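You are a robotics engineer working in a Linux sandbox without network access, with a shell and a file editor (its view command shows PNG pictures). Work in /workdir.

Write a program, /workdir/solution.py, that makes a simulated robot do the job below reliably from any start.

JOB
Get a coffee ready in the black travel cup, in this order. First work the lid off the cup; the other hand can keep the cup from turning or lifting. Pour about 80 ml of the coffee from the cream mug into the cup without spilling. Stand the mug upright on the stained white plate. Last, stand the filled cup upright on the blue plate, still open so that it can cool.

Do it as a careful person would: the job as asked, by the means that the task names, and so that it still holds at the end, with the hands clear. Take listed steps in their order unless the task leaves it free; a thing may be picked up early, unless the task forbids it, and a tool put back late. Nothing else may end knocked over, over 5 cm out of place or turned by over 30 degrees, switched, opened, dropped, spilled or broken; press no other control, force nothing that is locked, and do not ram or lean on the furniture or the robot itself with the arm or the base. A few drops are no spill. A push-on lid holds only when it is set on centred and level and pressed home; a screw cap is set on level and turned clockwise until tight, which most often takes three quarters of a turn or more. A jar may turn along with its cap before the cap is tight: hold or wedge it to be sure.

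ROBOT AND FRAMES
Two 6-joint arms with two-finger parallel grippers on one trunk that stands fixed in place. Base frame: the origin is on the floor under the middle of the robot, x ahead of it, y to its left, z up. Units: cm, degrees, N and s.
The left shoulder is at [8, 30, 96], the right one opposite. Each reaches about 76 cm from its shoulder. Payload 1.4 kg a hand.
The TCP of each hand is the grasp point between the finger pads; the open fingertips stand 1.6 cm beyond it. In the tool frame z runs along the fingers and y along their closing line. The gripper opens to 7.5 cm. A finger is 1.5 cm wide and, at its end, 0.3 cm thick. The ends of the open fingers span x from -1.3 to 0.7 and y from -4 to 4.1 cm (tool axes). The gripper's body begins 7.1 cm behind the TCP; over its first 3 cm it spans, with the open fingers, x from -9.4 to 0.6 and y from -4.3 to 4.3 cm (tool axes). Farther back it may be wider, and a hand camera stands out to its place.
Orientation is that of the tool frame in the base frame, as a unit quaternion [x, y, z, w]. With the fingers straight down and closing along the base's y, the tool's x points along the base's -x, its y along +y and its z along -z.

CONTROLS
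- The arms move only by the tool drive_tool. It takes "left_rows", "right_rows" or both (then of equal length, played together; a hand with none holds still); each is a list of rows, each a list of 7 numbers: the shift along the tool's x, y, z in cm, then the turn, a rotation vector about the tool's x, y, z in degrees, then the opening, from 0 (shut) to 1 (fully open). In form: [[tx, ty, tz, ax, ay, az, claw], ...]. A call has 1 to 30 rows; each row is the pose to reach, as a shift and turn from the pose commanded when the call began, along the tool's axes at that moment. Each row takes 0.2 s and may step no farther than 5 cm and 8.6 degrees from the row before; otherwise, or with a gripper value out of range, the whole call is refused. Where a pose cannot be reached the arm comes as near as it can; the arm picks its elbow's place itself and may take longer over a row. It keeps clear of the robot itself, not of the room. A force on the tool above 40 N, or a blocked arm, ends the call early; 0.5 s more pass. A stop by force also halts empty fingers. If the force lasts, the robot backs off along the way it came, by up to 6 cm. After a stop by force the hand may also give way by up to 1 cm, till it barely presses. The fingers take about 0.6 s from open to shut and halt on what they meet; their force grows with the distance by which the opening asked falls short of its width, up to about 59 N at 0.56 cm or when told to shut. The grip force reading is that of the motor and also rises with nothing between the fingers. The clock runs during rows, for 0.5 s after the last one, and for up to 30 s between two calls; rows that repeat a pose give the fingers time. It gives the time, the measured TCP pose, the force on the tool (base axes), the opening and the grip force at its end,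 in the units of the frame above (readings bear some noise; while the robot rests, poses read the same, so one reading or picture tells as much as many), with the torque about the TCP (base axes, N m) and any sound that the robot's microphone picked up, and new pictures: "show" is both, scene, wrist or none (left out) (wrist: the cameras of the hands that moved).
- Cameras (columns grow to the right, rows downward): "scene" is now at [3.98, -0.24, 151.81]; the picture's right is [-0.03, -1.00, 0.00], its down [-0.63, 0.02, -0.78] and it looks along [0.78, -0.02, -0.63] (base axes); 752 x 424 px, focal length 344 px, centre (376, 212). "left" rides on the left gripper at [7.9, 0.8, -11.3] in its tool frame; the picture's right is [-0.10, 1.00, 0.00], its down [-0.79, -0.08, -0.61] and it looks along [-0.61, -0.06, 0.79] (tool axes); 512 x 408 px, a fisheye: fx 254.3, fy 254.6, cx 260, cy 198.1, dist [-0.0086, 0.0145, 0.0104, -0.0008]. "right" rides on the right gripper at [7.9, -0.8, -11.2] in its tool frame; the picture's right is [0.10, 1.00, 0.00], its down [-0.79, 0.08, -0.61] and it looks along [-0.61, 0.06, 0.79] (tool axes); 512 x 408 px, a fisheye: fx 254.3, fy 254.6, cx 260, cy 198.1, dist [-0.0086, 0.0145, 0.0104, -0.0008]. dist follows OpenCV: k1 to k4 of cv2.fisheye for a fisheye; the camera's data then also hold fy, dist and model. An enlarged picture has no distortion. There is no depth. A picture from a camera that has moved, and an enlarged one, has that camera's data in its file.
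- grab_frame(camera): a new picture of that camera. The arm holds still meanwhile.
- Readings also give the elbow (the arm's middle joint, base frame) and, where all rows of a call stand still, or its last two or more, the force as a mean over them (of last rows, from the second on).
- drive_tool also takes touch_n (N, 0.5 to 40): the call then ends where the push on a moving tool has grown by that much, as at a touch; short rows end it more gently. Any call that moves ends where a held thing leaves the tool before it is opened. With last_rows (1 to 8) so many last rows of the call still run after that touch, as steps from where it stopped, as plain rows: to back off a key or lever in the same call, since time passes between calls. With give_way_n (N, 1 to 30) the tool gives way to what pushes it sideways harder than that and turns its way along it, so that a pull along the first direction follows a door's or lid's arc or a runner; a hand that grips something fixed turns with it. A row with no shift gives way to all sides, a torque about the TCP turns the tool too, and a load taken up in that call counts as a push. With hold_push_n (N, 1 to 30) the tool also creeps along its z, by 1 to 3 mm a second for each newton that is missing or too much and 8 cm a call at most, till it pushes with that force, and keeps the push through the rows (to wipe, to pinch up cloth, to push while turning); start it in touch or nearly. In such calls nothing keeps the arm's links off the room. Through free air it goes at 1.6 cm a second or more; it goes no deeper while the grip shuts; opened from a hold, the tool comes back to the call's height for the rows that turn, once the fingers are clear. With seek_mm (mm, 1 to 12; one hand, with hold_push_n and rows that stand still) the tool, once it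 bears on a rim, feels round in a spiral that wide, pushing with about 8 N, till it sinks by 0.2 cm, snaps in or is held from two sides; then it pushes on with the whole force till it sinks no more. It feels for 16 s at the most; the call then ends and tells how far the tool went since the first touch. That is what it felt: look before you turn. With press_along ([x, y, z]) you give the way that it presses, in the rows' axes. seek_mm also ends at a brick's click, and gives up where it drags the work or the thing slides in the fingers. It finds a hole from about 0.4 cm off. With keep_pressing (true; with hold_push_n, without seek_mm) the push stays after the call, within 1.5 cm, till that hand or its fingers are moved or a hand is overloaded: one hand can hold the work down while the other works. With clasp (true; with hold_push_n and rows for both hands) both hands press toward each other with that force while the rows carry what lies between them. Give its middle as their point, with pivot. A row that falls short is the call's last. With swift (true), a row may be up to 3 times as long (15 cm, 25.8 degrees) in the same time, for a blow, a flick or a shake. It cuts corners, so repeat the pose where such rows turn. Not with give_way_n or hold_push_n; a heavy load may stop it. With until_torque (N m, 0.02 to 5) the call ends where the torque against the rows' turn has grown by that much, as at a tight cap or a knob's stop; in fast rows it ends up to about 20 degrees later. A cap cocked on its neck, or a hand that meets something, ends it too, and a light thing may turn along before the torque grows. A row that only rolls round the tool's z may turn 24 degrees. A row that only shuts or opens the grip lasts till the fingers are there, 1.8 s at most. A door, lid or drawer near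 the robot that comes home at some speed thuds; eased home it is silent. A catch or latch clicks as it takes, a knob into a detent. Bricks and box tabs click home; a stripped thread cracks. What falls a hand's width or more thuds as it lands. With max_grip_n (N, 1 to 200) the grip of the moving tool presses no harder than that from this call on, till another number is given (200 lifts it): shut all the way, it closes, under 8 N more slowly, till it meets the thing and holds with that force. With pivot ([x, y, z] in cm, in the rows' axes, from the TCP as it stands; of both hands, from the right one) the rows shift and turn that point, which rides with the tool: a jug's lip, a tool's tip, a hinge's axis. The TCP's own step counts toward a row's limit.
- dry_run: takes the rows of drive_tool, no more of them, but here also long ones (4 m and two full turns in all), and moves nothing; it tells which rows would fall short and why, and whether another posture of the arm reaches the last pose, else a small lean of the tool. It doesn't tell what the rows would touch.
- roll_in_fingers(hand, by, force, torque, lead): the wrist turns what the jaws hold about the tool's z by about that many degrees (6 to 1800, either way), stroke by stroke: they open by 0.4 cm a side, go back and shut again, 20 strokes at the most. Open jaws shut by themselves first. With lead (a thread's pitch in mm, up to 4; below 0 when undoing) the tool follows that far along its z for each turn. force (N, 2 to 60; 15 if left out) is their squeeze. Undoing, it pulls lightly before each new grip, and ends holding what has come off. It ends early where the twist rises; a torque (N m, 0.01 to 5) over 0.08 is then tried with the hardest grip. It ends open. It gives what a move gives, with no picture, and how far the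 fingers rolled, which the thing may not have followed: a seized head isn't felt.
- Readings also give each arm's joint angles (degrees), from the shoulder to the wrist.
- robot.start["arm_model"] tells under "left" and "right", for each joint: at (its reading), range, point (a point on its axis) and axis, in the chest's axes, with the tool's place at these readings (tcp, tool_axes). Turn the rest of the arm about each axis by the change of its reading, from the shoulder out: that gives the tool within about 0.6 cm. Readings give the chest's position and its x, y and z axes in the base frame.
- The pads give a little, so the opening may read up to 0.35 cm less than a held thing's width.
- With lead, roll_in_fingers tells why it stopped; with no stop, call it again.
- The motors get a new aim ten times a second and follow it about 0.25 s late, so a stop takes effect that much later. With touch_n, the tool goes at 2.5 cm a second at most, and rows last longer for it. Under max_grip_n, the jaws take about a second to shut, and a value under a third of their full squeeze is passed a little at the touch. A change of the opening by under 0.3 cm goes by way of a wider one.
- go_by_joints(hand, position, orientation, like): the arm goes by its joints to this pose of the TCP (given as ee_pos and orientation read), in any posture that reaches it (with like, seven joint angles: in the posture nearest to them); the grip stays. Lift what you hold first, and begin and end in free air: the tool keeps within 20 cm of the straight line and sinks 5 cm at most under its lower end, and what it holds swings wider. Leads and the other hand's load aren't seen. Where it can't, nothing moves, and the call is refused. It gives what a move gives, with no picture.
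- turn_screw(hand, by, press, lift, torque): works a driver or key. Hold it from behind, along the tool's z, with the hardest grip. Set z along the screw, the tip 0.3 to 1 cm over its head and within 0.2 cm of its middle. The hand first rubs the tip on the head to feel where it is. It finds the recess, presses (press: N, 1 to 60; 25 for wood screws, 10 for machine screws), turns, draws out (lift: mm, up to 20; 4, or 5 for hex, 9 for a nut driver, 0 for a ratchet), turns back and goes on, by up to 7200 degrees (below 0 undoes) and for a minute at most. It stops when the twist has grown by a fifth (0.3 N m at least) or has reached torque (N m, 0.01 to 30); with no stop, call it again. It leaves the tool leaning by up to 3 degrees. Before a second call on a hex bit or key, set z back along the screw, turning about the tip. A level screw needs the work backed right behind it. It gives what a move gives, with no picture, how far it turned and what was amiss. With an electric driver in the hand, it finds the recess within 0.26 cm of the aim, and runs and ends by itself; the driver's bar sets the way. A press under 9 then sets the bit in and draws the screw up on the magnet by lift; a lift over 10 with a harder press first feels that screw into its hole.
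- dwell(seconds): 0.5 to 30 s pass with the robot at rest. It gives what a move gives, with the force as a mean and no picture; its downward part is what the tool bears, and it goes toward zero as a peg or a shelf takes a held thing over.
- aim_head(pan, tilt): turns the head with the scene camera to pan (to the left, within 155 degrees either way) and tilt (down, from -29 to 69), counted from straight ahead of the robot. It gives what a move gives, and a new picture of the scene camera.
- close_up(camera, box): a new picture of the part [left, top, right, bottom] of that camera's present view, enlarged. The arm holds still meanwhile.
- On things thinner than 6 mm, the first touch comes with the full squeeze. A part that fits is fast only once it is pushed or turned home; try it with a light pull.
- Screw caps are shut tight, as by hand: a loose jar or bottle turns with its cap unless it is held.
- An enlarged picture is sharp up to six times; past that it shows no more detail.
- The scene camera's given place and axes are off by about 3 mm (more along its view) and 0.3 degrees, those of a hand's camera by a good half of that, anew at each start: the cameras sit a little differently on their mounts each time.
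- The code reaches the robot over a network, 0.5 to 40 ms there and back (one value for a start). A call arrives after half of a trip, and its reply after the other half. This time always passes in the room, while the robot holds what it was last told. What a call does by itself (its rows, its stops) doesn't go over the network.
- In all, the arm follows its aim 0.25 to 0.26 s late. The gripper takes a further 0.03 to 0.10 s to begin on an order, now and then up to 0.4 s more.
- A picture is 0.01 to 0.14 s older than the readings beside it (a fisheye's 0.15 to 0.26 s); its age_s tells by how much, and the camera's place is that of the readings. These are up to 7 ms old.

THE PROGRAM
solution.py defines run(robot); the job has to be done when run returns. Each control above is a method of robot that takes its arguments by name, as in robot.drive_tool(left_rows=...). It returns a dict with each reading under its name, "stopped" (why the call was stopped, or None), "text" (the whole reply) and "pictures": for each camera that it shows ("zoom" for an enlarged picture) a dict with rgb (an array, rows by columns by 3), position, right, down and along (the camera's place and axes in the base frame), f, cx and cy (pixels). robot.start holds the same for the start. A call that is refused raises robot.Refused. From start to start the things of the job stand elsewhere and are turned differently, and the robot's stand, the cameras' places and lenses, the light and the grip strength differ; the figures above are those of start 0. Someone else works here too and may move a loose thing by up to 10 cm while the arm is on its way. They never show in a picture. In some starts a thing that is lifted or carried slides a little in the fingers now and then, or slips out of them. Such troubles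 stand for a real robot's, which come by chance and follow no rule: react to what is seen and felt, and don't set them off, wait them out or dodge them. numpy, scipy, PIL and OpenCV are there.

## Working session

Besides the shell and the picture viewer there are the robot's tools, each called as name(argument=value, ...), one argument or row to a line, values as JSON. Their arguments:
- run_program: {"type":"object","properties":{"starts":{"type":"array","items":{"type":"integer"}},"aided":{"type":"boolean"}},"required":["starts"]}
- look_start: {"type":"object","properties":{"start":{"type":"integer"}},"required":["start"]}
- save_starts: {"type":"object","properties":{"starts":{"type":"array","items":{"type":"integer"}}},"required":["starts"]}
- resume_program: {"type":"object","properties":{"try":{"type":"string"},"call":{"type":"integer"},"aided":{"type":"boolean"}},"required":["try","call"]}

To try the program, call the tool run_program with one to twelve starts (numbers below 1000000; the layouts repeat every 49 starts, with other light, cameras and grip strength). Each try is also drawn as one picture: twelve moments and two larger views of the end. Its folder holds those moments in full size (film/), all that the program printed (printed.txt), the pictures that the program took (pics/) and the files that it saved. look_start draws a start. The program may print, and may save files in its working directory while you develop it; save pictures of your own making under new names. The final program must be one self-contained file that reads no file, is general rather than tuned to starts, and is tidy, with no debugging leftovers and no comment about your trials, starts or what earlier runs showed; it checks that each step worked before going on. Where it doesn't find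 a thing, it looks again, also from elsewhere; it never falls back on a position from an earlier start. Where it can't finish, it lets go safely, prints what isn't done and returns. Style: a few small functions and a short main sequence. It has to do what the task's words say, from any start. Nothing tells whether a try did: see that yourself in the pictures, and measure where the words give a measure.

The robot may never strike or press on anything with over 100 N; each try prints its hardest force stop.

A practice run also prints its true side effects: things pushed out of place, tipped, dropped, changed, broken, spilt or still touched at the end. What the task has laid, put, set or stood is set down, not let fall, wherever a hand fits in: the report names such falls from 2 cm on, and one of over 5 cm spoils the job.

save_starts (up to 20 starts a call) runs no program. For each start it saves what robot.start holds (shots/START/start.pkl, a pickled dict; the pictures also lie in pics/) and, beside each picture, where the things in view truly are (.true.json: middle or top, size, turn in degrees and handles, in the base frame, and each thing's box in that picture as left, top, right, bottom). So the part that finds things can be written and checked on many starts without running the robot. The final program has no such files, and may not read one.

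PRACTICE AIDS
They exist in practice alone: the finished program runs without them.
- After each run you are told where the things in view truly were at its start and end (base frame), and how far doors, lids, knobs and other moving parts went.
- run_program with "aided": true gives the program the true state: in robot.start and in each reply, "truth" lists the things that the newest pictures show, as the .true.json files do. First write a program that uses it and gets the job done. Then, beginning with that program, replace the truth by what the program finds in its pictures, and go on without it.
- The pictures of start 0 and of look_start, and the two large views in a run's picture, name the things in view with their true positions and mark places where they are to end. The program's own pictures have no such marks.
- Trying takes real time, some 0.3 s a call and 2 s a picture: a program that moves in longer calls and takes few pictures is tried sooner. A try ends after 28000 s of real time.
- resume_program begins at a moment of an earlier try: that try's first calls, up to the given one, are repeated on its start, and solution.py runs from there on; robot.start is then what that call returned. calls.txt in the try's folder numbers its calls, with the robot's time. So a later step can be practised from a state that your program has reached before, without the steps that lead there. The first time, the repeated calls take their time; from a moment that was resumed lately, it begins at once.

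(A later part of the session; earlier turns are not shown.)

```bash
cd /workdir && cat src/6_rig.py src/7_steps.py dev/hooks.py
```

```text
# ---------------------------------------------------------------- the robot

class Rig:
    """The robot with its latest readings and what it knows of the room."""

    def __init__(self, robot):
        self.robot, self.now = robot, dict(robot.start)
        self.arms = {LEFT: Arm(self, 'left', LEFT), RIGHT: Arm(self, 'right', RIGHT)}
        self.room, self.wide = Room(None, {}), None
        self.shapes = {name: thing.shapes[0] for name, thing in THINGS.items()}
        self.volumes, self.doubted = [], {}

    @property
    def shut(self):
        return self.shapes['cup'] is SHUT_CUP

    @property
    def poured(self):
        return self.volumes[0] - self.volumes[-1] if self.volumes else 0.0

    def call(self, control, **arguments):
        try:
            reply = getattr(self.robot, control)(**arguments)
        except self.robot.Refused as refusal:
            raise Setback(refusal) from refusal
        self.now.update(reply)
        return reply

    def drive(self, **arguments):
        reply = self.call('drive_tool', **arguments)
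        if reply['stopped']:
            self.call('dwell', seconds=1.5)
            for arm in self.arms.values():
                if arm.name + '_rows' in arguments:
                    arm.regain()
            raise Setback(reply['stopped'])
        return reply

    def zoom(self, point, half):
        """An enlarged picture of the scene that reaches this far above and below the point."""
        size = np.array(self.wide['rgb'].shape[1::-1])
        reach = size / size[1] * half * self.wide['f'] / ((point - self.wide['position']) @ self.wide['along'])
        middle = np.clip(project(self.wide, point), reach, size - reach)
        box = np.r_[middle - reach, middle + reach].round().astype(int).tolist()
        return self.call('close_up', camera='scene', box=box)['pictures']['zoom']

    def portrait(self, name, pose):
        return self.zoom(middle(self.shapes[name], pose), max(9, THINGS[name].posts[0][1] + 2))

    def covers(self, name):
        """Balls that fill whatever may hide this thing."""
        poses = {arm.move.name: arm.goal @ inv(arm.grasp) for arm in self.arms.values() if arm.move}
        poses.update(self.room.without('lid').poses)
        things = [balls_at(pose, THINGS[other].balls) for other, pose in poses.items() if other != name]
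        return np.vstack([arm.body() for arm in self.arms.values()] + things)

    def match(self, name, guess):
        """Look closely whether the thing stands about here, and if so note its place."""
        guess, balls = self.room.resting(name, guess), self.covers(name)
        pic = self.portrait(name, guess)
        shapes = [self.shapes[name]] if self.volumes else THINGS[name].shapes
        pose, share, shape = max(((*fit(pic, shape, guess, balls, 36), shape) for shape in shapes), key=itemgetter(1))
        if share > 0.55:
            self.room.poses[name] = self.room.resting(name, with_handle(pic, pose) if name == 'mug' else pose)
            self.shapes[name] = shape
        return share > 0.55

    def find(self, name):
        if name in self.room.poses and self.match(name, self.room.poses[name]):
            return True
        places = scan(self.wide, self.shapes[name], self.room.edge, self.covers(name))
        return any(self.match(name, place) for place in places)

    def survey(self):
        """Take the arms out of the view and find everything, turning the head if need be."""
        for arm in self.arms.values():
            arm.park()
        missing = [name for name in THINGS if name != 'lid']
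        for pan, tilt in (0, 46), (22, 44), (-22, 44), (0, 58):
            self.wide = self.call('aim_head', pan=pan, tilt=tilt)['pictures']['scene']
            self.room.edge = self.room.edge or worktop_edge(self.wide)
            missing = [name for name in missing if not self.find(name)]
            if not missing:
                return self.shut or self.find('lid')
        raise Setback(f'the {missing[0]} is not in sight')

    def confirm(self, *names):
        """Make sure that these things still stand where they stood, as far as that can be told past the arms."""
        for name in names:
            shape, known, balls = self.shapes[name], self.room.poses[name], self.covers(name)
            points = outline(self.wide, shape, known)[0]
            wrongly_doubted = name in self.doubted and apart(self.doubted[name], known) < 0.8
            if hidden(self.wide, points, balls).mean() < 0.55 and not wrongly_doubted:
                pic = self.portrait(name, known)
                pose, share = fit(pic, shape, known, balls, 9)
                if share < 0.4 or norm(np.cross((pose - known)[:3, 3], unit(known[:3, 3] - pic['position']))) > 1:
                    self.doubted[name] = known
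                    raise Setback(f'the {name} is no longer where it was')

    def hand_picture(self, arm):
        """A picture of the hand's camera, once the arm has come to rest, with the camera's place corrected."""
        self.call('dwell', seconds=1)
        pic = self.call('grab_frame', camera=arm.name)['pictures'][arm.name]
        offset = camera_shift(pic, arm.pose, arm.width) if arm.claw else None
        arm.camera_shifts += [] if offset is None else [offset]
        pic['position'] = pic['position'] + arm.pose[:3, 1] * np.median(arm.camera_shifts or [0])
        return pic

    def sight(self, arm, name, expected):
        """The thing's pose by the hand's camera, and so with the same error as the arm's readings."""
        pic, shape, balls = self.hand_picture(arm), self.shapes[name], self.covers(name)
        fits = [fit(pic, shape, expected, balls, span, (2, 2, 2, 5), farther)
                for span, farther in [(9, 0), *product([45], (-0.12, -0.06, 0, 0.06, 0.12))]]
        pose, share = max(fits, key=lambda f: f[1] - 0.02 * norm(middle(shape, f[0]) - middle(shape, expected)))
        if share < 0.45:
            raise Setback(f'the {name} is not where the hand expects it')
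        return pose

    def hang(self, arm):
        """How far the pads have slid on the mug's handle, and by how many degrees it has swung down between them."""
        pic, balls = self.hand_picture(arm), self.covers('mug')
        guesses = [arm.pose @ PAD @ spin(y=angle) @ inv(PAD) @ arm.load @ shift(z=-drop)
                   for drop in (0, 1.5, 3, 4.5) for angle in (0, 10, 20, 30)]
        pose, share = max((fit(pic, MUG, guess, balls, 12, (1, 0.7, 1, 5)) for guess in guesses), key=itemgetter(1))
        if share < 0.65:
            return np.zeros(3), arm.droop
        return ((inv(pose) @ arm.pose - inv(arm.load)) @ PAD)[:3, 3], max(0, turn_of(inv(pose) @ arm.pose @ arm.load)[1])


# ---------------------------------------------------------------- handling

def eased(side, way, tilt):
    """The approach with as much of its tilt taken back as the arm needs to stay clear of full stretch."""
    ways = np.array([about(way[2, :3, 3], -part * tilt) @ way for part in np.linspace(0, 1, 6)])
    return ways[np.minimum(joints(side, ways[:, 1:])[..., 2].min(1), 43).argmax()]


def take(rig, move):
    """Close in on a thing under the hand's own camera, and grip it."""
    arm, known = rig.arms[move.hold.side], rig.room.poses[move.name]
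    arm.claw, seen, way = move.hold.claw, known, move.way
    arm.fly(joints(arm.side, way[0]))
    rig.confirm('cup', 'mug')
    arm.swing(joints(arm.side, way[0]))
    for look in range(4):
        seen, before = rig.sight(arm, move.name, seen), way
        way = eased(arm.side, seen @ inv(known) @ move.way, turn_of(seen @ inv(known)))
        arm.way_out, last = way[0], look == 3 or look > 0 and norm((way - before)[2, :3, 3]) < 0.7
        arm.glide(way[2 if last else 1], 0.8)
        arm.settle()
        if last:
            break
    arm.grip(0, move.hold.force)
    arm.move, arm.load = move, inv(arm.goal) @ seen @ inv(known) @ move.start
    stray = (seen - known)[:2, 3]
    arm.grasp = inv(shift(*stray - np.clip(stray, -1.5, 1.5)) @ move.start) @ arm.goal
    arm.weight_at = apply(arm.load, [0, 0, 4])
    if not arm.holding:
        raise Setback(f'the fingers have missed the {move.name}')


def sits_firmly(rig, arm):
    """Check that the thing is still held, and allow for any slide of a handle. Returns whether it sits as it did."""
    if not arm.holding:
        raise Setback(f'the {arm.move.name} has slipped out of the fingers')
    slid, arm.droop = rig.hang(arm) if arm.move.hold.ways is BY_HANDLE.ways else (np.zeros(3), 0.0)
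    if norm(slid) > 1.4:
        arm.grasp, arm.load = shift(*slid) @ arm.grasp, arm.load @ shift(*-slid)
    return norm(slid) < 2 and arm.droop < 14


def lift(rig, arm):
    name = arm.move.name
    rig.room, arm.trim = rig.room.without(name), np.zeros(6)
    arm.glide(HOVER @ arm.goal, 0.7, THINGS[name].weight + rig.poured / (100 if name == 'cup' else -100))
    return sits_firmly(rig, arm)


def carry(rig, arm, end):
    """Take what the hand holds to this pose, higher by as much as it droops and weighs the hand down."""
    name, start, end = arm.move.name, arm.goal @ inv(arm.grasp), shift(z=arm.droop / 6 + arm.weight / 8) @ end
    start = shift(z=max(0, (end - start)[2, 3])) @ start
    path = rig.room.route(arm.side, name, inv(arm.load), start, end)
    if path is None:
        raise Setback(f'there is no free way for the {name}')
    arm.follow([*line(arm.goal, start @ arm.grasp, 1, 4), *path @ arm.grasp])
    return sits_firmly(rig, arm)


def release(rig, arm):
    """Open the fingers and draw them back the way they came. If the thing has fallen, they rise clear of it first."""
    if arm.move:
        fallen = not arm.holding and arm.move.name not in rig.room.poses
        arm.glide(shift(z=3 * fallen) @ arm.goal, weight=0)
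        arm.relax()
        arm.way_out = arm.goal @ inv(arm.move.way[2]) @ arm.move.way[0]
        arm.grip(arm.move.hold.claw)
        arm.move = None
    if arm.way_out is not None:
        way_out, arm.way_out = arm.way_out, None
        arm.glide(way_out)


def put(rig, arm, end):
    """Lower what the hand holds till it bears on its support, and let go."""
    arm.glide(end @ arm.grasp, 0.6)
    arm.glide(shift(z=-0.8) @ end @ arm.grasp, 0.3, 0)
    rig.room.poses[arm.move.name] = rig.room.resting(arm.move.name, end)
    release(rig, arm)


def deliver(rig, arm, end):
    carry(rig, arm, HOVER @ end)
    rig.confirm(*[name for name, pose in rig.room.without('lid').poses.items() if apart(pose, end) < 17])
    put(rig, arm, end)


def perform(rig, move):
    arm = rig.arms[move.hold.side]
    take(rig, move)
    lift(rig, arm)
    deliver(rig, arm, move.end)


def let_go(rig):
    """Put back whatever is still carried, and take the hands away."""
    laden = [arm for arm in rig.arms.values() if arm.holding and arm.move.name not in rig.room.poses]
    free = [arm for arm in rig.arms.values() if arm not in laden]
    for arm in free:
        release(rig, arm)
    for arm in free:
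        arm.park()
    for arm in laden:
        carry(rig, arm, HOVER @ arm.move.start)
        put(rig, arm, arm.move.start)


# ---------------------------------------------------------------- the job

def prepare(rig):
    """Move the cup and the mug, if need be, to where the hands can work on them."""
    for _ in range(5):
        move = preparation(rig.room, rig.shut)
        if not move:
            return
        perform(rig, move)
        rig.survey()


def pull_apart(rig):
    """Raise the lid and push the cup down, a little at a time, till they have parted."""
    left, right = rig.arms.values()
    gap, rest, popped = (left.pose - right.pose)[2, 3], right.goal, False
    for _ in range(12):
        rows = {}
        for arm, rise in (left, 2 if popped else 0.8), (right, 0 if popped else -0.8):
            goals = line(arm.goal, shift(z=rise) @ arm.goal, 1, 1, 4)
            rows.update(arm.rows([arm.aim_for(goal) for goal in goals]))
        popped |= 'pop' in rig.drive(**rows)['text']
        if not (left.holding and right.holding):
            break
        if (left.pose - right.pose)[2, 3] - gap > 2.5:
            right.glide(rest)
            return
    raise Setback('the lid does not come off')


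def open_cup(rig):
    prepare(rig)
    left, cup = rig.arms[LEFT], rig.room.poses['cup']
    ease = opening_ease(rig.room, cup[None])[0]
    if ease.max() <= 0:
        raise Setback('the hands have no room to open the cup')
    waist, top = np.unravel_index(ease.argmax(), ease.shape)
    place = lid_place(rig.room, inv(LID_SEAT) @ BY_LID.ways[top, 2])
    take(rig, Move('cup', BY_WAIST, cup @ BY_WAIST.ways[waist], cup, None))
    take(rig, Move('cup', BY_LID, cup @ BY_LID.ways[top], cup, None))
    pull_apart(rig)
    way_out = HOVER @ cup @ BY_LID.ways[top, ::-1] @ left.load @ left.grasp
    left.move, left.droop = left.move._replace(name='lid', start=place), 0.0
    left.load, left.grasp, rig.room = left.load @ LID_SEAT, inv(LID_SEAT) @ left.grasp, rig.room.without('lid')
    left.follow(way_out)
    let_go(rig)


def aim_lip(rig, arm, yaw, tilt):
    """Tip the mug beside the cup, not so far that it runs, and see where it is and what it holds.

    Returns how far its lip was off the aim, and the millilitres.
    """
    target = tipped(rig.room.poses['cup'], yaw, tilt)
    arm.glide(target @ arm.grasp, 0.7)
    rig.call('dwell', seconds=1.5)
    mug, volume = gauge(rig.zoom(apply(target, MUG_LIP), 10), target)
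    arm.grasp = inv(mug) @ arm.pose
    return norm(apply(mug, MUG_LIP) - apply(target, MUG_LIP)), volume


def pour_once(rig, arm, yaw, ready):
    """Bring the lip over the cup, tip out what is missing and draw back, all in one movement."""
    tilts = stroke(ready, rig.volumes[-1], PORTION - rig.poured)
    ramp = [(ready, near) for near in (0.06, 0.2, 0.4, 0.6, 0.8, 0.94, 1)]
    rows = ramp + [(tilt, 1) for tilt in tilts] + ramp[::-2] + [(ready, 0)]
    rig.volumes.append(remainder(rig.volumes[-1], tilts))
    arm.follow([tipped(rig.room.poses['cup'], yaw, *row) @ arm.grasp for row in rows],
               THINGS['mug'].weight - rig.poured / 100, brisk=True)


def fill(rig, arm, yaw):
    """Pour, measuring the coffee in the mug before and after, and top up if too little has run."""
    aim_lip(rig, arm, yaw, 38)
    readings = [aim_lip(rig, arm, yaw, 48)[1]]
    for ready in 52, 59, 59, 59:
        for _ in range(4):
            miss, volume = aim_lip(rig, arm, yaw, ready)
            readings.append(volume)
            if len(readings) > 2 and miss < 0.6:
                break
        rig.volumes.append(np.median(readings))
        if rig.poured >= ENOUGH:
            return
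        if miss > 1.5:
            raise Setback("the mug's lip does not come to rest where it should")
        rig.confirm('cup')
        pour_once(rig, arm, yaw, ready)
        readings = rig.volumes[-1:]


def pour(rig):
    """Fill the cup and, with the same grasp if that reaches, stand the mug on its plate."""
    prepare(rig)
    arm, cup, move = rig.arms[LEFT], rig.room.poses['cup'], rig.room.easiest('mug', BY_HANDLE)
    ease = pouring_ease(rig.room, cup[None], inv(move.start) @ move.way[2])[0]
    if ease.max() <= 0:
        raise Setback('the hand has no room to pour')
    take(rig, move)
    yaw, grasp = POUR_YAWS[ease.argmax()], arm.grasp @ arm.load
    if not (lift(rig, arm) and carry(rig, arm, tipped(cup, yaw, 0))):
        raise Setback('the mug hangs too loosely for pouring')
    rig.confirm('cup')
    try:
        fill(rig, arm, yaw)
    finally:
        if arm.holding:
            arm.glide(shift(z=1) @ tipped(cup, yaw, 42) @ arm.grasp)
            arm.grasp = grasp @ inv(arm.load)
            arm.glide(shift(z=2) @ tipped(cup, yaw, 0) @ arm.grasp)
            sits_firmly(rig, arm)
    move = rig.room.best_end([(1, move)], *on_plate(rig.room, 'white plate'))
    if move:
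        deliver(rig, arm, move.end)


def served(rig, name, plate):
    return apart(rig.room.poses[name], rig.room.poses[plate]) < 3


def serve(rig, name, plate, *holds):
    move = rig.room.transfer(name, holds, *on_plate(rig.room, plate))
    if not move:
        raise Setback(f'the {name} or the {plate} is out of reach')
    perform(rig, move)


Step = namedtuple('Step', 'words done do')
JOB = [
    Step('take the lid off the cup', lambda rig: not rig.shut, open_cup),
    Step('pour the coffee', lambda rig: rig.poured >= ENOUGH, pour),
    Step('stand the mug on the white plate', lambda rig: served(rig, 'mug', 'white plate'),
         lambda rig: serve(rig, 'mug', 'white plate', BY_HANDLE, BY_RIM)),
    Step('stand the cup on the blue plate', lambda rig: served(rig, 'cup', 'blue plate'),
         lambda rig: serve(rig, 'cup', 'blue plate', BY_TOP)),
]


def run(robot):
    """Look, do the first step that is not done, and look again. A setback that keeps recurring ends the work."""
    rig, steps, setbacks = Rig(robot), JOB, Counter()
    for spare in range(16, -4, -1):
        try:
            let_go(rig)
            if spare < 0 or max(setbacks.values(), default=0) > 4:
                break
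            rig.survey()
            steps = [step for step in JOB if not step.done(rig)]
            if not steps or not spare:
                break
            steps[0].do(rig)
        except Setback as setback:
            print(f'Setback: {setback}.')
            setbacks[str(setback)] += 1
    print(f'About {rig.poured:.0f} ml poured.', *[f'Not done: {step.words}.' for step in steps])


# ================================================================ logging for practice only
import pickle, time, traceback
np.set_printoptions(precision=2, suppress=True, linewidth=200)
_LOG, _REC, _N = open('log.txt', 'w'), [], [0]
_RIG = []
def _log(*a):
    print(f'[{_N[0]}]', *a, file=_LOG, flush=True)
def _truth():
    out = {}
    for t in _RIG[0].now.get('truth') or []:
        c = t['centre']
        if t['name'] == 'mug': out['mug'] = (np.array(c) - apply(spin(z=t['yaw']), [1.8, 0, 4.73]), t['yaw'], t['tilt'], t['foot_top_z'][0])
        if t['name'] == 'travel cup': out['cup'] = (np.array(c) - [0, 0, 5], 0, t['tilt'], t['foot_top_z'][0])
        if t['name'] == 'travel cup lid': out['lid'] = (np.array(c) - [0, 0, 0.7], 0, t['tilt'], t['foot_top_z'][0])
        if t['name'] == 'side plate': out['white plate' if c[1] > 0 else 'blue plate'] = (np.array(c) - [0, 0, 1], 0, t['tilt'], t['foot_top_z'][0])
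    return out
def _tr(name):
    t = _truth().get(name)
    return '' if t is None else f'true {t[0].round(1)} yaw {t[1]} tilt {t[2]} foot {t[3] - COUNTER:.1f}'
def _hd(P): return f"h{yaw_of(P @ spin(y=-90)):.0f}/d{tilt_of(P) - 90:.0f}"
def _xy(P): return 'None' if P is None else f"({P[0, 3]:.1f},{P[1, 3]:.1f},{P[2, 3] - COUNTER:.1f};{yaw_of(P):.0f})"
def _wrap(owner, name, after=None, before=None):
    d = globals()
    if owner is None and name not in d or owner is not None and not hasattr(owner, name): return
    f = d[name] if owner is None else getattr(owner, name)
    def g(*a, **k):
        if before: before(*a, **k)
        try:
            r = f(*a, **k)
        except Setback as s:
            if not hasattr(s, 'told'): s.told = 1; _log('SETBACK in', name, s, 'shares', _SH[-2:])
            raise
        if after: after(r, *a, **k)
        return r
    d.__setitem__(name, g) if owner is None else setattr(owner, name, g)
_SH = []
def _call(r, rig, control, **k):
    _RIG[:] = [rig]; _N[0] += 1
    for cam, p in (r.get('pictures') or {}).items(): p['file'] = f'{_N[0]:03d}_{cam}'
    note = [l for l in r['text'].split('\n') if not l.startswith(('t:', 'left_', 'right_', 'chest', 'head', 'taken', 'stops so')) and 'joints allow' not in l and 'pics/' not in l]
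    if control == 'drive_tool' and note: _log('note', note)
    _REC.append(dict(kind='call', n=_N[0], control=control, t=rig.now['t'], real=time.time() - _T0[0], clock=time.time(), truth=r.get('truth'), now={k: v for k, v in rig.now.items() if k.startswith(('left_', 'right_'))},
                     arms={a.name: dict(goal=a.goal, aim=a.aim, pose=a.pose, trim=a.trim.copy(), weight=a.weight, grasp=a.grasp, load=a.load) for a in rig.arms.values()}, room=dict(rig.room.poses), edge=rig.room.edge,
                     pics={c: _meta(p) for c, p in (r.get('pictures') or {}).items()}))
def _meta(p): return {k: v for k, v in p.items() if k not in ('rgb', 'colours')}
def _refine(r, pic, shape, pose, balls, expected, spread):
    _SH.append(round(float(r[1]), 2))
    _REC.append(dict(kind='refine', n=_N[0], pic=_meta(pic), shape=next(k for k, v in globals().items() if v is shape), pose=pose, balls=balls, expected=expected, spread=spread, result=r))
def _match(r, rig, name, guess, *a):
    t = _truth().get(name); P = rig.room.poses.get(name)
    _log(' match', name, _xy(P) if r else 'NO ' + _xy(guess), _SH[-len(THINGS[name].shapes):], '' if t is None or not r else f"err {(P[:3, 3] - t[0]).round(1)} {wrap(yaw_of(P) - t[1]) * (name == 'mug'):.0f} tilt {t[2]}")
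def _sight(r, rig, arm, name, expected, *a):
    if r is None: return _log(' sight', arm.name, name, 'NONE', _SH[-1])
    c = [0, 0, 5]; R = arm.pose[:3, :3]
    _log(' sight', arm.name, name, max(_SH[-6:]), 'd', apply(r, c) - apply(expected, c), 'turn', turn_of(r @ inv(expected)).round(1), 'cam', np.round(arm.camera_shifts[-1:], 2), _tr(name))
def _peek(arm, tag):
    if arm.move and 'truth' in arm.rig.robot.start and PEEK:
        arm.rig.call('grab_frame', camera=arm.name)
    if arm.move: _log(tag, arm.name, arm.move.name, 'w', arm.width, 'goal', _xy(arm.goal @ inv(arm.grasp)), 'read', _xy(arm.pose @ inv(arm.grasp)), _tr(arm.move.name) if PEEK else '')
_T0 = [0]; _wrap(Rig, 'call', _call, lambda *a, **k: _T0.__setitem__(0, time.time())); _wrap(None, 'refine', _refine); _wrap(Rig, 'match', _match); _wrap(Rig, 'sight', _sight)
_wrap(Rig, 'confirm', lambda r, rig, *n: _log(' confirm', n, _SH[len(_SH) - len(n):], [round(hidden(rig.wide, outline(rig.wide, rig.shapes[k], rig.room.poses[k])[0], rig.covers(k)).mean(), 2).item() for k in n]))
_wrap(Rig, 'hang', lambda r, rig, arm: _log(' hang', r[0].round(1), round(r[1], 1), max(_SH[-16:]), 'read', _xy(arm.pose @ inv(arm.grasp)), _tr('mug')))
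_wrap(Rig, 'survey', None, lambda rig: _log('SURVEY t', rig.now['t']))
_wrap(None, 'take', lambda r, rig, m: _log('taken w', rig.arms[m.hold.side].width, 'off', (inv(rig.arms[m.hold.side].goal) @ rig.arms[m.hold.side].pose)[:3, 3], 'trim', rig.arms[m.hold.side].trim.round(1), 'q3', joints(m.hold.side, rig.arms[m.hold.side].goal)[2].round()),
      lambda rig, m: _log('TAKE', m.name, next(k for k, v in globals().items() if isinstance(v, Hold) and v.ways is m.hold.ways), m.hold.side, _hd(m.way[2]), _xy(m.start), '>', _xy(m.end), 'q', joints(m.hold.side, m.way[2]).round()))
_wrap(None, 'carry', lambda r, rig, arm, end: _peek(arm, 'carried'))
_wrap(None, 'release', None, lambda rig, arm: _peek(arm, 'release'))
_wrap(None, 'pull_apart', lambda r, rig: [_peek(a, 'parted') for a in rig.arms.values()])
_wrap(None, 'gauge', lambda r, pic, e: (_REC.append(dict(kind='gauge', n=_N[0], pic=_meta(pic), expected=e, result=r)), _log(' gauge ml', round(r[1], 1), 'tilt', round(tilt_of(e)), round(tilt_of(r[0]), 1), 'lip d', apply(r[0], MUG_LIP) - apply(e, MUG_LIP), 'turn', turn_of(inv(e) @ r[0]).round(1), 'true tilt', (_truth().get('mug') or [0] * 3)[2])))
_wrap(None, 'stroke', lambda r, *a: _log('stroke', np.round(a, 1), 'peak', r.max()))
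PEEK = True
_run = run
def run(robot):
    t0 = time.time()
    import signal, threading, os
    def late(*a): raise TimeoutError('watchdog')
    try:
        signal.signal(signal.SIGALRM, late); signal.alarm(3000)
    except ValueError:
        _log('no alarm')
    dog = threading.Timer(3100, lambda: os._exit(1)); dog.daemon = True; dog.start()
    try:
        _run(robot)
    except Exception:
        print(traceback.format_exc()[-120:]); _log(traceback.format_exc())
    dog.cancel(); signal.alarm(0)
    _log('END real', round(time.time() - t0), 'sim', _RIG[0].now['t'])
    pickle.dump(_REC, open('rec.pkl', 'wb'))
```

```bash
cd /workdir && cat dev/build.sh && dev/build.sh nopeek && python3 -m pyflakes solution.py 2>/dev/null | head; python3 -c "import solution" && echo ok; cat dev/lg.sh
```

```text
#!/bin/bash
cd /workdir
cat src/[1-9]*.py > solution.py
[ "$1" = final ] || cat dev/hooks.py >> solution.py
[ "$1" = nopeek ] && echo "PEEK = False" >> solution.py
python -m py_compile solution.py && wc -l solution.py
1310 solution.py
ok
#!/bin/bash
# lg.sh RUN [pattern] 
grep -v "match .*plate\|SURVEY\|stops so far: .'\]" /workdir/runs/$1/log.txt | grep "${2:-.}" | sed -e 's/  */ /g' -e 's/\[ /[/g' -e 's/ \]/]/g'| cut -c1-${3:-170}
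```

run_program(
  starts=[0,10,14,16],
  aided=true,
)

```text
start 0: the program ran to its end; ended at 477 s after 271 calls; force stops 0; side effects: none; picture: runs/025_start0/film.png
truly, at the start (base frame, cm): travel cup middle [61.1, -11.5, 96.4], turned 45.0 degrees; mug middle [57.5, 6.4, 96.1], turned 62.0 degrees; side plate middle [63.7, 34.6, 92.4], turned 0.0 degrees; side plate middle [67.6, -34.8, 92.4], turned -78.0 degrees; travel cup lid middle [61.1, -11.5, 101.0], turned 45.0 degrees; utensil drawer middle [72.6, 26.5, 75.9], slid to 0.0 (shut 0.0, open 38.0); coffee drawer middle [72.6, -38.5, 75.9], slid to 0.0 (shut 0.0, open 38.0); coffee pod middle [81.5, 35.5, 93.6], turned -90.0 degrees
truly, at the end (base frame, cm): travel cup middle [67.9, -35.9, 97.0], turned 49.0 degrees; mug middle [63.4, 35.9, 96.8], turned 151.0 degrees; side plate middle [63.7, 34.6, 92.4], turned 0.0 degrees; side plate middle [67.6, -34.8, 92.4], turned -78.0 degrees; travel cup lid middle [57.2, 51.2, 92.1], turned 106.0 degrees
truly, parts that move: utensil drawer slides from 0 (shut) to 380 (open) mm: 0 at the start, 0 to 0 on the way, 0 at the end; coffee drawer slides from 0 (shut) to 380 (open) mm: 0 at the start, 0 to 0 on the way, 0 at the end
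Setback: stopped in row 8 (left hand): the held thing left the tool; the commanded pose is now the measured one.
Setback: stopped in row 6 (right hand): the held thing left the tool; the commanded pose is now the measured one.
About 79 ml poured.

start 10: the program ran to its end; ended at 415 s after 247 calls; force stops 0; side effects: none; picture: runs/025_start10/film.png
truly, at the start (base frame, cm): travel cup middle [46.3, -7.9, 96.4], turned 108.0 degrees; mug middle [58.4, 3.4, 96.1], turned -94.0 degrees; side plate middle [48.2, 24.9, 92.4], turned -134.0 degrees; side plate middle [52.1, -38.8, 92.4], turned 98.0 degrees; travel cup lid middle [46.3, -7.9, 101.0], turned 108.0 degrees; utensil drawer middle [57.6, 21.5, 75.9], slid to 0.0 (shut 0.0, open 38.0); coffee drawer middle [57.6, -43.5, 75.9], slid to 0.0 (shut 0.0, open 38.0); coffee pod middle [66.5, 30.5, 93.6], turned -90.0 degrees; coffee pod middle [74.0, 30.5, 93.6], turned -50.0 degrees
truly, at the end (base frame, cm): travel cup middle [52.7, -39.7, 97.0], turned 114.0 degrees; mug middle [47.1, 24.7, 96.8], turned -178.0 degrees; side plate middle [48.2, 24.9, 92.4], turned -134.0 degrees; side plate middle [52.1, -38.8, 92.4], turned 98.0 degrees
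truly, parts that move: utensil drawer slides from 0 (shut) to 380 (open) mm: 0 at the start, 0 to 0 on the way, 0 at the end; coffee drawer slides from 0 (shut) to 380 (open) mm: 0 at the start, 0 to 0 on the way, 0 at the end
Setback: the mug hangs too loosely for pouring.
About 81 ml poured.

start 14: the program ran to its end; ended at 322 s after 211 calls; force stops 0; side effects: used mug tipped; spilled 119 ml or g; something was spilt; picture: runs/025_start14/film.png
truly, at the start (base frame, cm): travel cup middle [60.1, -8.9, 96.4], turned 143.0 degrees; mug middle [73.3, 7.8, 96.1], turned 159.0 degrees; side plate middle [62.0, 30.9, 92.4], turned -65.0 degrees; side plate middle [65.2, -37.1, 92.4], turned 68.0 degrees; travel cup lid middle [60.1, -8.9, 101.0], turned 143.0 degrees; utensil drawer middle [72.6, 26.5, 75.9], slid to 0.0 (shut 0.0, open 38.0); coffee drawer middle [72.6, -38.5, 75.9], slid to 0.0 (shut 0.0, open 38.0); coffee pod middle [81.5, 35.5, 93.6], turned -90.0 degrees
truly, at the end (base frame, cm): travel cup middle [56.7, -11.3, 96.4], turned 141.0 degrees; mug middle [65.1, -3.2, 97.0], turned -133.0 degrees; side plate middle [62.0, 30.9, 92.4], turned -65.0 degrees; side plate middle [65.2, -37.1, 92.4], turned 68.0 degrees
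truly, parts that move: utensil drawer slides from 0 (shut) to 380 (open) mm: 0 at the start, 0 to 0 on the way, 0 at the end; coffee drawer slides from 0 (shut) to 380 (open) mm: 0 at the start, 0 to 0 on the way, 0 at the end
Setback: the mug has slipped out of the fingers.
Setback: stopped in row 1 (left hand): the held thing left the tool; the commanded pose is now the measured one.
Setback: the mug is out of reach.
Setback: the mug is out of reach.
Setback: the mug is out of reach.
Setback: the mug is out of reach.
Setback: the mug is out of reach.
About 0 ml poured. Not done: pour the coffee. Not done: stand the mug on the white plate. Not done: stand the cup on the blue plate.

start 16: the program ran to its end; ended at 438 s after 265 calls; force stops 0; side effects: none; picture: runs/025_start16/film.png
truly, at the start (base frame, cm): travel cup middle [52.7, -15.4, 96.4], turned 31.0 degrees; mug middle [46.7, 3.4, 96.1], turned 174.0 degrees; side plate middle [46.2, 30.9, 92.4], turned 162.0 degrees; side plate middle [57.2, -34.4, 92.4], turned 11.0 degrees; travel cup lid middle [52.7, -15.4, 101.0], turned 31.0 degrees; coffee drawer middle [57.6, -43.5, 75.9], slid to 0.0 (shut 0.0, open 38.0)
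truly, at the end (base frame, cm): travel cup middle [58.4, -34.9, 97.0], turned 27.0 degrees; mug middle [45.6, 29.4, 96.8], turned -167.0 degrees; side plate middle [46.2, 30.9, 92.4], turned 162.0 degrees; side plate middle [57.2, -34.4, 92.4], turned 11.0 degrees; travel cup lid middle [41.3, 12.5, 92.1], turned 36.0 degrees; pod jar lid middle [69.0, 49.0, 102.8], turned -28.0 degrees
truly, parts that move: coffee drawer slides from 0 (shut) to 380 (open) mm: 0 at the start, 0 to 0 on the way, 0 at the end; utensil drawer slides from 0 (shut) to 380 (open) mm: 0 at the start, 0 to 0 on the way, 0 at the end
Setback: stopped in row 8 (left hand): the arm was blocked; the commanded pose is now the measured one.
About 79 ml poured.
```

```bash
cd /workdir; dev/lg.sh 025_start14 . 200
```

```text
[10] match cup (60.0,-8.3,0.0;0) [0.88, 0.54] err [-0.1 0.6 0.] 0 tilt 0
[11] match mug (76.1,7.8,0.0;157) [0.57] err [1.1 0.7 0.] -2 tilt 0
[11] TAKE mug BY_HANDLE 1 h-23/d30 (76.1,7.8,0.0;157) > (67.5,8.0,0.0;155) q [-16. 49. 58. 14. -6. 3.]
[15] confirm ('cup', 'mug') [0.89, 0.57] [0.0, 0.0]
[18] sight left mug 0.94 d [-0.14 -0.44 -1.69] turn [1.4 3.3 0.] cam [-0.02] true [75. 7.2 91.4] yaw 159.0 tilt 0 foot 0.0
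[25] sight left mug 0.92 d [0.24 0.14 0.29] turn [0.2 0.5 -0.] cam [0.01] true [75. 7.2 91.4] yaw 159.0 tilt 0 foot 0.0
[28] taken w 1.38 off [0.01 0.05 0.04] trim [0.6 1.3 -1.9 0.9 0.3 0.1] q3 48.0
[31] hang [-0.2 -0. -0.2] 0.8 0.94 read (75.5,7.3,2.6;157) true [74.3 6.8 93.8] yaw 157.0 tilt 1 foot 2.2
[35] hang [-0.2 -0.1 -0.1] 0 0.99 read (67.0,7.4,4.4;154) true [66. 6.9 95.9] yaw 154.0 tilt 0 foot 4.4
[35] carried left mug w 1.38 goal (67.5,8.0,4.7;155) read (67.0,7.4,4.4;154) 
[35] confirm () [] []
[37] release left mug w 1.38 goal (67.5,8.0,-0.8;155) read (67.1,7.4,-0.2;154) 
[48] match cup (60.0,-8.3,0.0;0) [0.86, 0.53] err [-0.1 0.6 0.] 0 tilt 0
[49] match mug (67.2,7.4,0.0;154) [0.58] err [1. 0.6 0.] -0 tilt 0
[49] TAKE cup BY_TOP -1 h10/d40 (60.0,-8.3,0.0;0) > (57.1,-10.5,0.0;0) q [24. 35. 67. 29. -11. 9.]
[53] confirm ('cup', 'mug') [0.85, 0.62] [0.26, 0.0]
[56] sight right cup 0.96 d [0.52 -0.78 -0.3] turn [0.1 2. 0.] cam [0.09] true [60.1 -8.9 91.4] yaw 0 tilt 0 foot 0.0
[63] sight right cup 0.91 d [-0.1 0.09 0.07] turn [-0.2 -0.4 0.] cam [0.06] true [60.1 -8.9 91.4] yaw 0 tilt 0 foot 0.0
[67] taken w 6.91 off [0.07 0.06 0.12] trim [-0. 1.1 -2. 0.6 -0.1 0.1] q3 63.0
[69] carried right cup w 6.91 goal (57.1,-10.5,4.2;0) read (56.7,-10.5,3.6;0) 
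[69] confirm () [] []
[71] release right cup w 6.91 goal (57.1,-10.5,-0.8;0) read (57.3,-10.3,-0.2;0) 
[82] match cup (57.2,-10.3,0.0;0) [0.91, 0.54] err [-0.1 0.7 0.] 0 tilt 0
[83] match mug (67.0,7.4,0.0;153) [0.66] err [0.8 0.6 0.] -1 tilt 0
[83] TAKE cup BY_WAIST -1 h82/d42 (57.2,-10.3,0.0;0) > None q [5. 50. 58. 58. 46. 109.]
[87] confirm ('cup', 'mug') [0.89, 0.57] [0.0, 0.0]
[90] sight right cup 0.89 d [0.29 -0.19 -0.59] turn [-1.7 1.5 -0.] cam [0.] true [57.3 -11. 91.4] yaw 0 tilt 0 foot 0.0
[93] sight right cup 0.72 d [0.01 0.03 0.12] turn [0.3 -0.2 -0.] cam [-0.05] true [57.3 -11. 91.4] yaw 0 tilt 0 foot 0.0
[97] taken w 5.79 off [0.06 0.18 -0.02] trim [0.1 0.2 -1.2 0.3 -0.9 -0.1] q3 54.0
[97] TAKE cup BY_LID 1 h-70/d20 (57.2,-10.3,0.0;0) > None q [-30. 48. 55. 13. -37. 16.]
[100] confirm ('cup', 'mug') [0.72, 0.65] [0.1, 0.6]
[103] sight left cup 0.72 d [1. -0.02 -1.12] turn [0.4 1.4 -0.] cam [0.01] true [57.5 -11. 91.4] yaw 0 tilt 0 foot 0.0
[110] sight left cup 0.7 d [0.36 0.13 0.24] turn [2.4 1.5 -0.] cam [0.01] true [57.5 -11. 91.4] yaw 0 tilt 0 foot 0.0
[113] taken w 7.11 off [-0.14 -0.11 0.07] trim [0.3 0.9 -1.5 0.5 0.3 -0.] q3 43.0
[121] note ['heard: pop']
[122] parted left cup w 7.11 goal (57.2,-10.3,6.4;0) read (56.3,-9.5,4.9;1) 
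[122] parted right cup w 5.79 goal (57.2,-10.3,0.0;0) read (57.1,-10.1,0.6;0) 
[123] release right cup w 5.79 goal (57.2,-10.3,0.0;0) read (57.1,-10.2,0.6;0) 
[131] carried left lid w 7.04 goal (57.1,3.0,4.5;60) read (57.1,2.9,4.3;60) 
[133] release left lid w 7.04 goal (57.1,3.0,-0.3;60) read (57.4,2.7,0.3;60) 
[144] match cup (57.1,-10.7,0.0;0) [0.58, 0.82] err [0.4 0.6 0.] 0 tilt 0
[145] match mug (67.2,7.4,0.0;154) [0.56] err [0.9 0.6 0.] -0 tilt 0
[146] match lid (57.9,3.9,0.0;0) [0.96] 
[146] TAKE mug BY_HANDLE 1 h-26/d38 (67.2,7.4,0.0;154) > None q [-18. 34. 79. 15. -7. 5.]
[150] confirm ('cup', 'mug') [0.78, 0.66] [0.0, 0.0]
[153] sight left mug 0.98 d [-0.11 -0.44 -1.59] turn [1.6 2.7 0.] cam [-0.01] true [66.2 6.8 91.4] yaw 154.0 tilt 0 foot 0.0
[157] sight left mug 0.96 d [-0.33 0.23 0.19] turn [-0.4 -0.7 -0.] cam [-0.] true [66.2 6.8 91.4] yaw 154.0 tilt 0 foot 0.0
[163] taken w 1.38 off [-0.1 0.12 0.01] trim [-0. -0.1 -0.1 0.1 -0.1 0.3] q3 79.0
[166] hang [0.1 0.1 -0.1] 1.4 1.0 read (66.9,7.6,3.4;154) true [65.8 6.9 94.6] yaw 155.0 tilt 1 foot 3.0
[167] SETBACK in carry the mug has slipped out of the fingers shares [0.29, 0.2]
[167] release left mug w 0.01 goal (61.8,0.5,4.8;157) read (63.8,-0.2,9.6;158) 
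[168] note ['stopped in row 1 (left hand): the held thing left the tool; the commanded pose is now the measured one']
[169] SETBACK in release stopped in row 1 (left hand): the held thing left the tool; the commanded pose is now the measured one shares [0.29, 0.2]
[169] release left mug w 0.01 goal (63.8,-0.2,9.6;158) read (63.8,-0.2,9.6;158) 
[180] match cup (57.1,-10.7,0.0;0) [0.49, 0.71] err [0.4 0.6 0.] 0 tilt 0
[181] match mug NO (65.4,-4.0,0.0;0) [0.14] 
[183] match mug NO (63.8,-2.4,0.0;0) [0.17] 
[185] match mug NO (68.6,-3.2,0.0;0) [0.14] 
[186] match mug (92.1,46.5,0.0;-177) [0.65] err [25.8 48.4 -0.9] -44 tilt 89
[187] match lid (55.6,5.0,0.0;0) [0.96] 
[191] match cup (57.1,-10.7,0.0;0) [0.5, 0.72] err [0.4 0.6 0.] 0 tilt 0
[192] match mug (91.9,46.5,0.0;-179) [0.72] err [25.6 48.4 -0.9] -46 tilt 89
[193] match lid (55.4,5.1,0.0;0) [0.92] 
[197] match cup (57.1,-10.7,0.0;0) [0.49, 0.71] err [0.4 0.6 0.] 0 tilt 0
[198] match mug (91.9,46.5,0.0;-179) [0.69] err [25.6 48.4 -0.9] -46 tilt 89
[199] match lid (55.3,5.1,0.0;0) [0.94] 
[203] match cup (57.1,-10.7,0.0;0) [0.5, 0.72] err [0.4 0.6 0.] 0 tilt 0
[204] match mug (91.9,46.5,0.0;-179) [0.7] err [25.6 48.4 -0.9] -46 tilt 89
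[205] match lid (55.3,5.1,0.0;0) [0.95] 
[209] match cup (57.1,-10.7,0.0;0) [0.49, 0.7] err [0.4 0.6 0.] 0 tilt 0
[210] match mug (91.9,46.5,0.0;-179) [0.68] err [25.6 48.4 -0.9] -46 tilt 89
[211] match lid (55.3,5.1,0.0;0) [0.95] 
[211] END real 632 sim 321.6
```

```bash
cd /workdir && dev/lg.sh 025_start0 . 200
```

```text
[10] match cup (60.2,-11.4,0.0;0) [0.98, 0.59] err [-0.9 0.1 0.] 0 tilt 0
[11] match mug (56.3,4.8,0.0;60) [0.7] err [-0.4 -0. 0.] -2 tilt 0
[11] TAKE mug BY_RIM 1 h-60/d35 (56.3,4.8,0.0;60) > (56.8,14.0,0.0;125) q [-23. 28. 77. 26. -30. 24.]
[15] confirm ('cup', 'mug') [1.0, 0.85] [0.0, 0.08]
[18] sight left mug 0.81 d [0.77 0.07 -0.86] turn [1.6 -0.7 -0.] cam [-0.07] true [56.7 4.8 91.4] yaw 62.0 tilt 0 foot 0.0
[23] sight left mug 0.86 d [-0.01 0.13 0.34] turn [-0.4 0.7 0.] cam [-0.08] true [56.7 4.8 91.4] yaw 62.0 tilt 0 foot 0.0
[25] taken w 0.82 off [-0.11 -0.05 0.1] trim [0.1 0.8 -2. 0.7 -0.1 -0.4] q3 74.0
[26] note ['stopped in row 8 (left hand): the held thing left the tool; the commanded pose is now the measured one']
[27] release left mug w 0.03 goal (57.8,4.0,6.1;59) read (57.8,4.0,6.1;59) 
[38] match cup (60.2,-11.4,0.0;0) [0.98, 0.58] err [-0.9 0.1 0.] 0 tilt 0
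[39] match mug (55.2,4.5,0.0;63) [0.71] err [-0.4 0. 0.] -2 tilt 0
[39] TAKE mug BY_RIM 1 h-77/d25 (55.2,4.5,0.0;63) > (60.8,8.0,0.0;140) q [-18. 28. 82. 23. -51. 35.]
[43] confirm ('cup', 'mug') [1.0, 0.86] [0.0, 0.0]
[46] sight left mug 0.82 d [0.83 -0.16 -0.52] turn [0.2 0.1 0.] cam [-0.09] true [55.5 4.5 91.4] yaw 65.0 tilt 0 foot 0.0
[49] sight left mug 0.84 d [0.01 -0.03 0.02] turn [0.9 0.5 0.] cam [-0.08] true [55.5 4.5 91.4] yaw 65.0 tilt 0 foot 0.0
[51] taken w 0.71 off [-0.11 0.09 0.01] trim [0. 0. 0. 0. 0. 0.] q3 77.0
[53] carried left mug w 0.7 goal (60.8,8.0,4.6;140) read (60.7,8.0,4.6;140) 
[53] confirm () [] []
[55] release left mug w 0.69 goal (60.8,8.0,-0.8;140) read (61.0,7.9,0.1;140) 
[66] match cup (60.2,-11.4,0.0;0) [0.97, 0.57] err [-0.9 0.1 0.] 0 tilt 0
[67] match mug (61.1,8.3,0.0;131) [0.65] err [-0.3 -0. 0.] -3 tilt 0
[67] TAKE cup BY_TOP -1 h0/d40 (60.2,-11.4,0.0;0) > (56.4,-10.5,0.0;0) q [23. 34. 68. 30. -17. 15.]
[71] confirm ('cup', 'mug') [0.9, 0.63] [0.26, 0.0]
[74] sight right cup 0.99 d [1.01 -0.79 -2.59] turn [-1.7 6.1 0.] cam [0.22] true [61.1 -11.5 91.4] yaw 0 tilt 0 foot 0.0
[78] sight right cup 0.94 d [0.25 -0.12 0.53] turn [0.2 0.3 -0.] cam [0.22] true [61.1 -11.5 91.4] yaw 0 tilt 0 foot 0.0
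[80] taken w 6.99 off [0.03 0.05 -0.09] trim [-0.5 0.4 -0.5 -0.1 -0.3 -0.3] q3 52.0
[82] carried right cup w 6.99 goal (56.4,-10.5,4.2;-0) read (56.0,-10.0,4.0;1) 
[82] confirm () [] []
[84] release right cup w 6.99 goal (56.4,-10.5,-0.8;-0) read (56.2,-9.9,-0.0;1) 
[95] match cup (56.4,-9.9,0.0;0) [0.95, 0.57] err [-0.9 0. 0.] 0 tilt 0
[96] match mug (61.1,8.3,0.0;131) [0.62] err [-0.2 -0. 0.] -3 tilt 0
[96] TAKE cup BY_WAIST -1 h84/d38 (56.4,-9.9,0.0;0) > None q [5. 49. 60. 56. 51. 107.]
[100] confirm ('cup', 'mug') [0.96, 0.65] [0.0, 0.0]
[103] sight right cup 0.91 d [1.87 -0.01 -0.24] turn [0.4 6.1 -0.] cam [0.16] true [57.3 -9.9 91.4] yaw 0 tilt 0 foot 0.0
[109] sight right cup 0.79 d [0.23 -0.12 -0.05] turn [-0.1 -0.2 0.] cam [0.17] true [57.3 -9.9 91.4] yaw 0 tilt 0 foot 0.0
[113] taken w 5.9 off [-0.52 0.02 0.37] trim [0.5 -0.4 1.8 -1.4 0.2 0.7] q3 48.0
[113] TAKE cup BY_LID 1 h-70/d20 (56.4,-9.9,0.0;0) > None q [-30. 45. 60. 10. -37. 16.]
[117] confirm ('cup', 'mug') [0.75, 0.76] [0.1, 0.29]
[120] sight left cup 0.71 d [1.41 -0. -0.85] turn [1.7 -0.5 0.] cam [-0.1] true [57.2 -9.9 91.4] yaw 0 tilt 1 foot 0.0
[124] sight left cup 0.68 d [0.01 -0.05 0.09] turn [0.6 0.4 0.] cam [-0.1] true [57.2 -9.9 91.4] yaw 0 tilt 1 foot 0.0
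[126] taken w 7.14 off [-0.13 0.06 -0.11] trim [-0.3 0.1 0.3 -0.4 0.1 -0.3] q3 50.0
[127] note ['heard: pop']
[129] parted left cup w 7.14 goal (56.4,-9.9,2.8;0) read (56.3,-9.8,2.7;0) 
[129] parted right cup w 5.89 goal (56.5,-9.9,0.0;-0) read (56.4,-9.8,-0.6;-0) 
[130] release right cup w 5.89 goal (56.5,-9.9,0.0;-0) read (56.4,-9.8,-0.6;-0) 
[139] carried left lid w 7.14 goal (56.4,49.5,5.0;61) read (56.3,49.5,4.7;61) 
[141] release left lid w 7.14 goal (56.4,49.5,0.2;61) read (56.8,49.8,1.0;61) 
[152] match cup (56.4,-9.9,0.0;0) [0.57, 0.94] err [-1. 0.1 0.] 0 tilt 0
[153] match mug (61.1,8.3,0.0;131) [0.61] err [-0.2 -0. 0.] -3 tilt 0
[154] match lid (57.1,51.2,0.0;0) [0.99] err [-0.1 -0. 0.] 0 tilt 0
[154] TAKE mug BY_HANDLE 1 h-49/d38 (61.1,8.3,0.0;131) > None q [-11. 28. 88. 19. -29. 26.]
[158] confirm ('cup', 'mug') [0.9, 0.66] [0.0, 0.0]
[161] sight left mug 0.9 d [0.83 -0.9 -0.99] turn [3.1 0.7 -0.] cam [-0.11] true [61.4 8.3 91.4] yaw 134.0 tilt 0 foot 0.0
[164] sight left mug 0.93 d [-0.04 0.3 0.14] turn [-1.1 0.6 0.] cam [-0.12] true [61.4 8.3 91.4] yaw 134.0 tilt 0 foot 0.0
[166] taken w 1.35 off [-0.07 0.07 0.07] trim [0. 0. 0. 0. 0. 0.] q3 83.0
[169] hang [-0.4 0.1 -0.] 0.5 0.96 read (61.2,8.3,3.8;131) true [61.3 8.3 95.1] yaw 133.0 tilt 1 foot 3.6
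[172] hang [-0.4 0.2 -0.3] 4.3 0.99 read (61.1,1.3,4.4;157) true [61.2 1.3 95.7] yaw 158.0 tilt 2 foot 4.2
[172] carried left mug w 1.35 goal (61.1,1.4,4.6;157) read (61.1,1.3,4.4;157) 
[173] confirm ('cup',) [0.88] [0.0]
[176] gauge ml 115.4 tilt 38 38.5 lip d [0.3 -0.41 0.23] turn [-0.5 0.3 0.] true tilt 38
[179] gauge ml 121.4 tilt 48 47.5 lip d [0.02 0.12 0.09] turn [0.5 0.5 -0.] true tilt 47
[182] gauge ml 116.9 tilt 52 51.9 lip d [-0.44 0.1 -0.16] turn [0.1 -0.4 0.] true tilt 51
[185] gauge ml 119.9 tilt 52 52.2 lip d [-0.05 -0.16 0.01] turn [-0.2 0.3 0.] true tilt 52
[186] confirm ('cup',) [0.9] [0.0]
[186] stroke [52. 119.9 80.] peak 82.5
[190] gauge ml 41.9 tilt 59 60.4 lip d [0.01 0.19 -0.17] turn [-1.4 -0.9 0.] true tilt 58
[193] gauge ml 40.9 tilt 59 58.8 lip d [-0.04 -0.25 0.22] turn [0.2 1.2 0.] true tilt 57
[197] hang [-0.4 0.1 0.1] 7.3 0.97 read (60.9,1.5,5.3;157) true [61.2 1.3 96.] yaw 157.0 tilt 9 foot 3.7
[200] hang [-0.4 0.1 0.] 8.3 0.93 read (63.8,34.7,6.1;150) true [64.1 34.9 96.7] yaw 151.0 tilt 8 foot 4.5
[200] carried left mug w 1.36 goal (63.9,34.6,6.4;150) read (63.8,34.7,6.1;150) 
[201] confirm ('white plate',) [0.89] [0.21]
[203] release left mug w 1.36 goal (63.9,34.6,-0.1;150) read (65.1,34.5,1.7;149) 
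[214] match cup (56.4,-9.9,0.0;0) [0.88, 0.93] err [-1. 0.1 0.] 0 tilt 0
[215] match mug (64.5,34.9,0.7;147) [0.68] err [-0.5 -0.2 0.] -4 tilt 0
[216] match lid (57.2,51.3,0.0;0) [0.98] err [-0. 0.1 0.] 0 tilt 0
[216] TAKE cup BY_TOP -1 h-20/d25 (56.4,-9.9,0.0;0) > (66.8,-34.8,0.7;0) q [33. 28. 85. 14. -46. 29.]
[219] confirm ('cup', 'mug') [0.98, 0.69] [1.0, 0.0]
[222] sight right cup 1.0 d [1.77 -1.2 -2.22] turn [-2. 6.2 -0.] cam [0.23] true [57.4 -10. 91.4] yaw 0 tilt 0 foot 0.0
[225] sight right cup 1.0 d [-0.05 0.12 0.32] turn [0.4 0.3 -0.1] cam [0.27] true [57.4 -10. 91.4] yaw 0 tilt 0 foot 0.0
[227] taken w 6.38 off [-0. 0.12 -0.13] trim [0. 0. 0. 0. 0. 0.] q3 75.0
[228] note ['stopped in row 6 (right hand): the held thing left the tool; the commanded pose is now the measured one']
[229] release right cup w 0.0 goal (56.9,-9.5,4.8;0) read (56.9,-9.5,4.8;0) 
[240] match cup (56.5,-9.6,0.0;0) [0.87, 0.93] err [-0.9 0.1 0.] 0 tilt 0
[241] match mug (65.2,35.2,0.7;148) [0.7] err [0.3 0.2 0.] -3 tilt 0
[242] match lid (57.2,51.3,0.0;0) [0.98] err [0. 0.1 0.] 0 tilt 0
[242] TAKE cup BY_TOP -1 h-20/d25 (56.5,-9.6,0.0;0) > (66.8,-34.8,0.7;0) q [33. 29. 85. 14. -47. 29.]
[245] confirm ('cup', 'mug') [0.98, 0.7] [1.0, 0.0]
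[248] sight right cup 1.0 d [1.74 -1.19 -2.2] turn [-2. 6.1 -0.] cam [0.23] true [57.4 -9.7 91.4] yaw 0 tilt 0 foot 0.0
[251] sight right cup 1.0 d [-0. 0.13 0.29] turn [0.3 0.3 -0.] cam [0.23] true [57.4 -9.7 91.4] yaw 0 tilt 0 foot 0.0
[253] taken w 6.38 off [-0.07 0.09 -0.02] trim [0. 0. 0. 0. 0. 0.] q3 74.0
[255] carried right cup w 6.36 goal (66.8,-34.8,4.9;0) read (66.8,-34.8,5.3;-0) 
[256] confirm ('blue plate',) [0.96] [0.34]
[258] release right cup w 6.36 goal (66.8,-34.8,-0.1;0) read (66.8,-34.8,0.5;0) 
[269] match cup (66.6,-35.6,0.7;0) [0.87, 0.85] err [-1.3 0.3 0.1] 0 tilt 0
[270] match mug (65.3,35.2,0.7;148) [0.7] err [0.3 0.2 0.] -3 tilt 0
[271] match lid (57.2,51.3,0.0;0) [0.98] err [0. 0.1 0.] 0 tilt 0
[271] END real 752 sim 476.7
```

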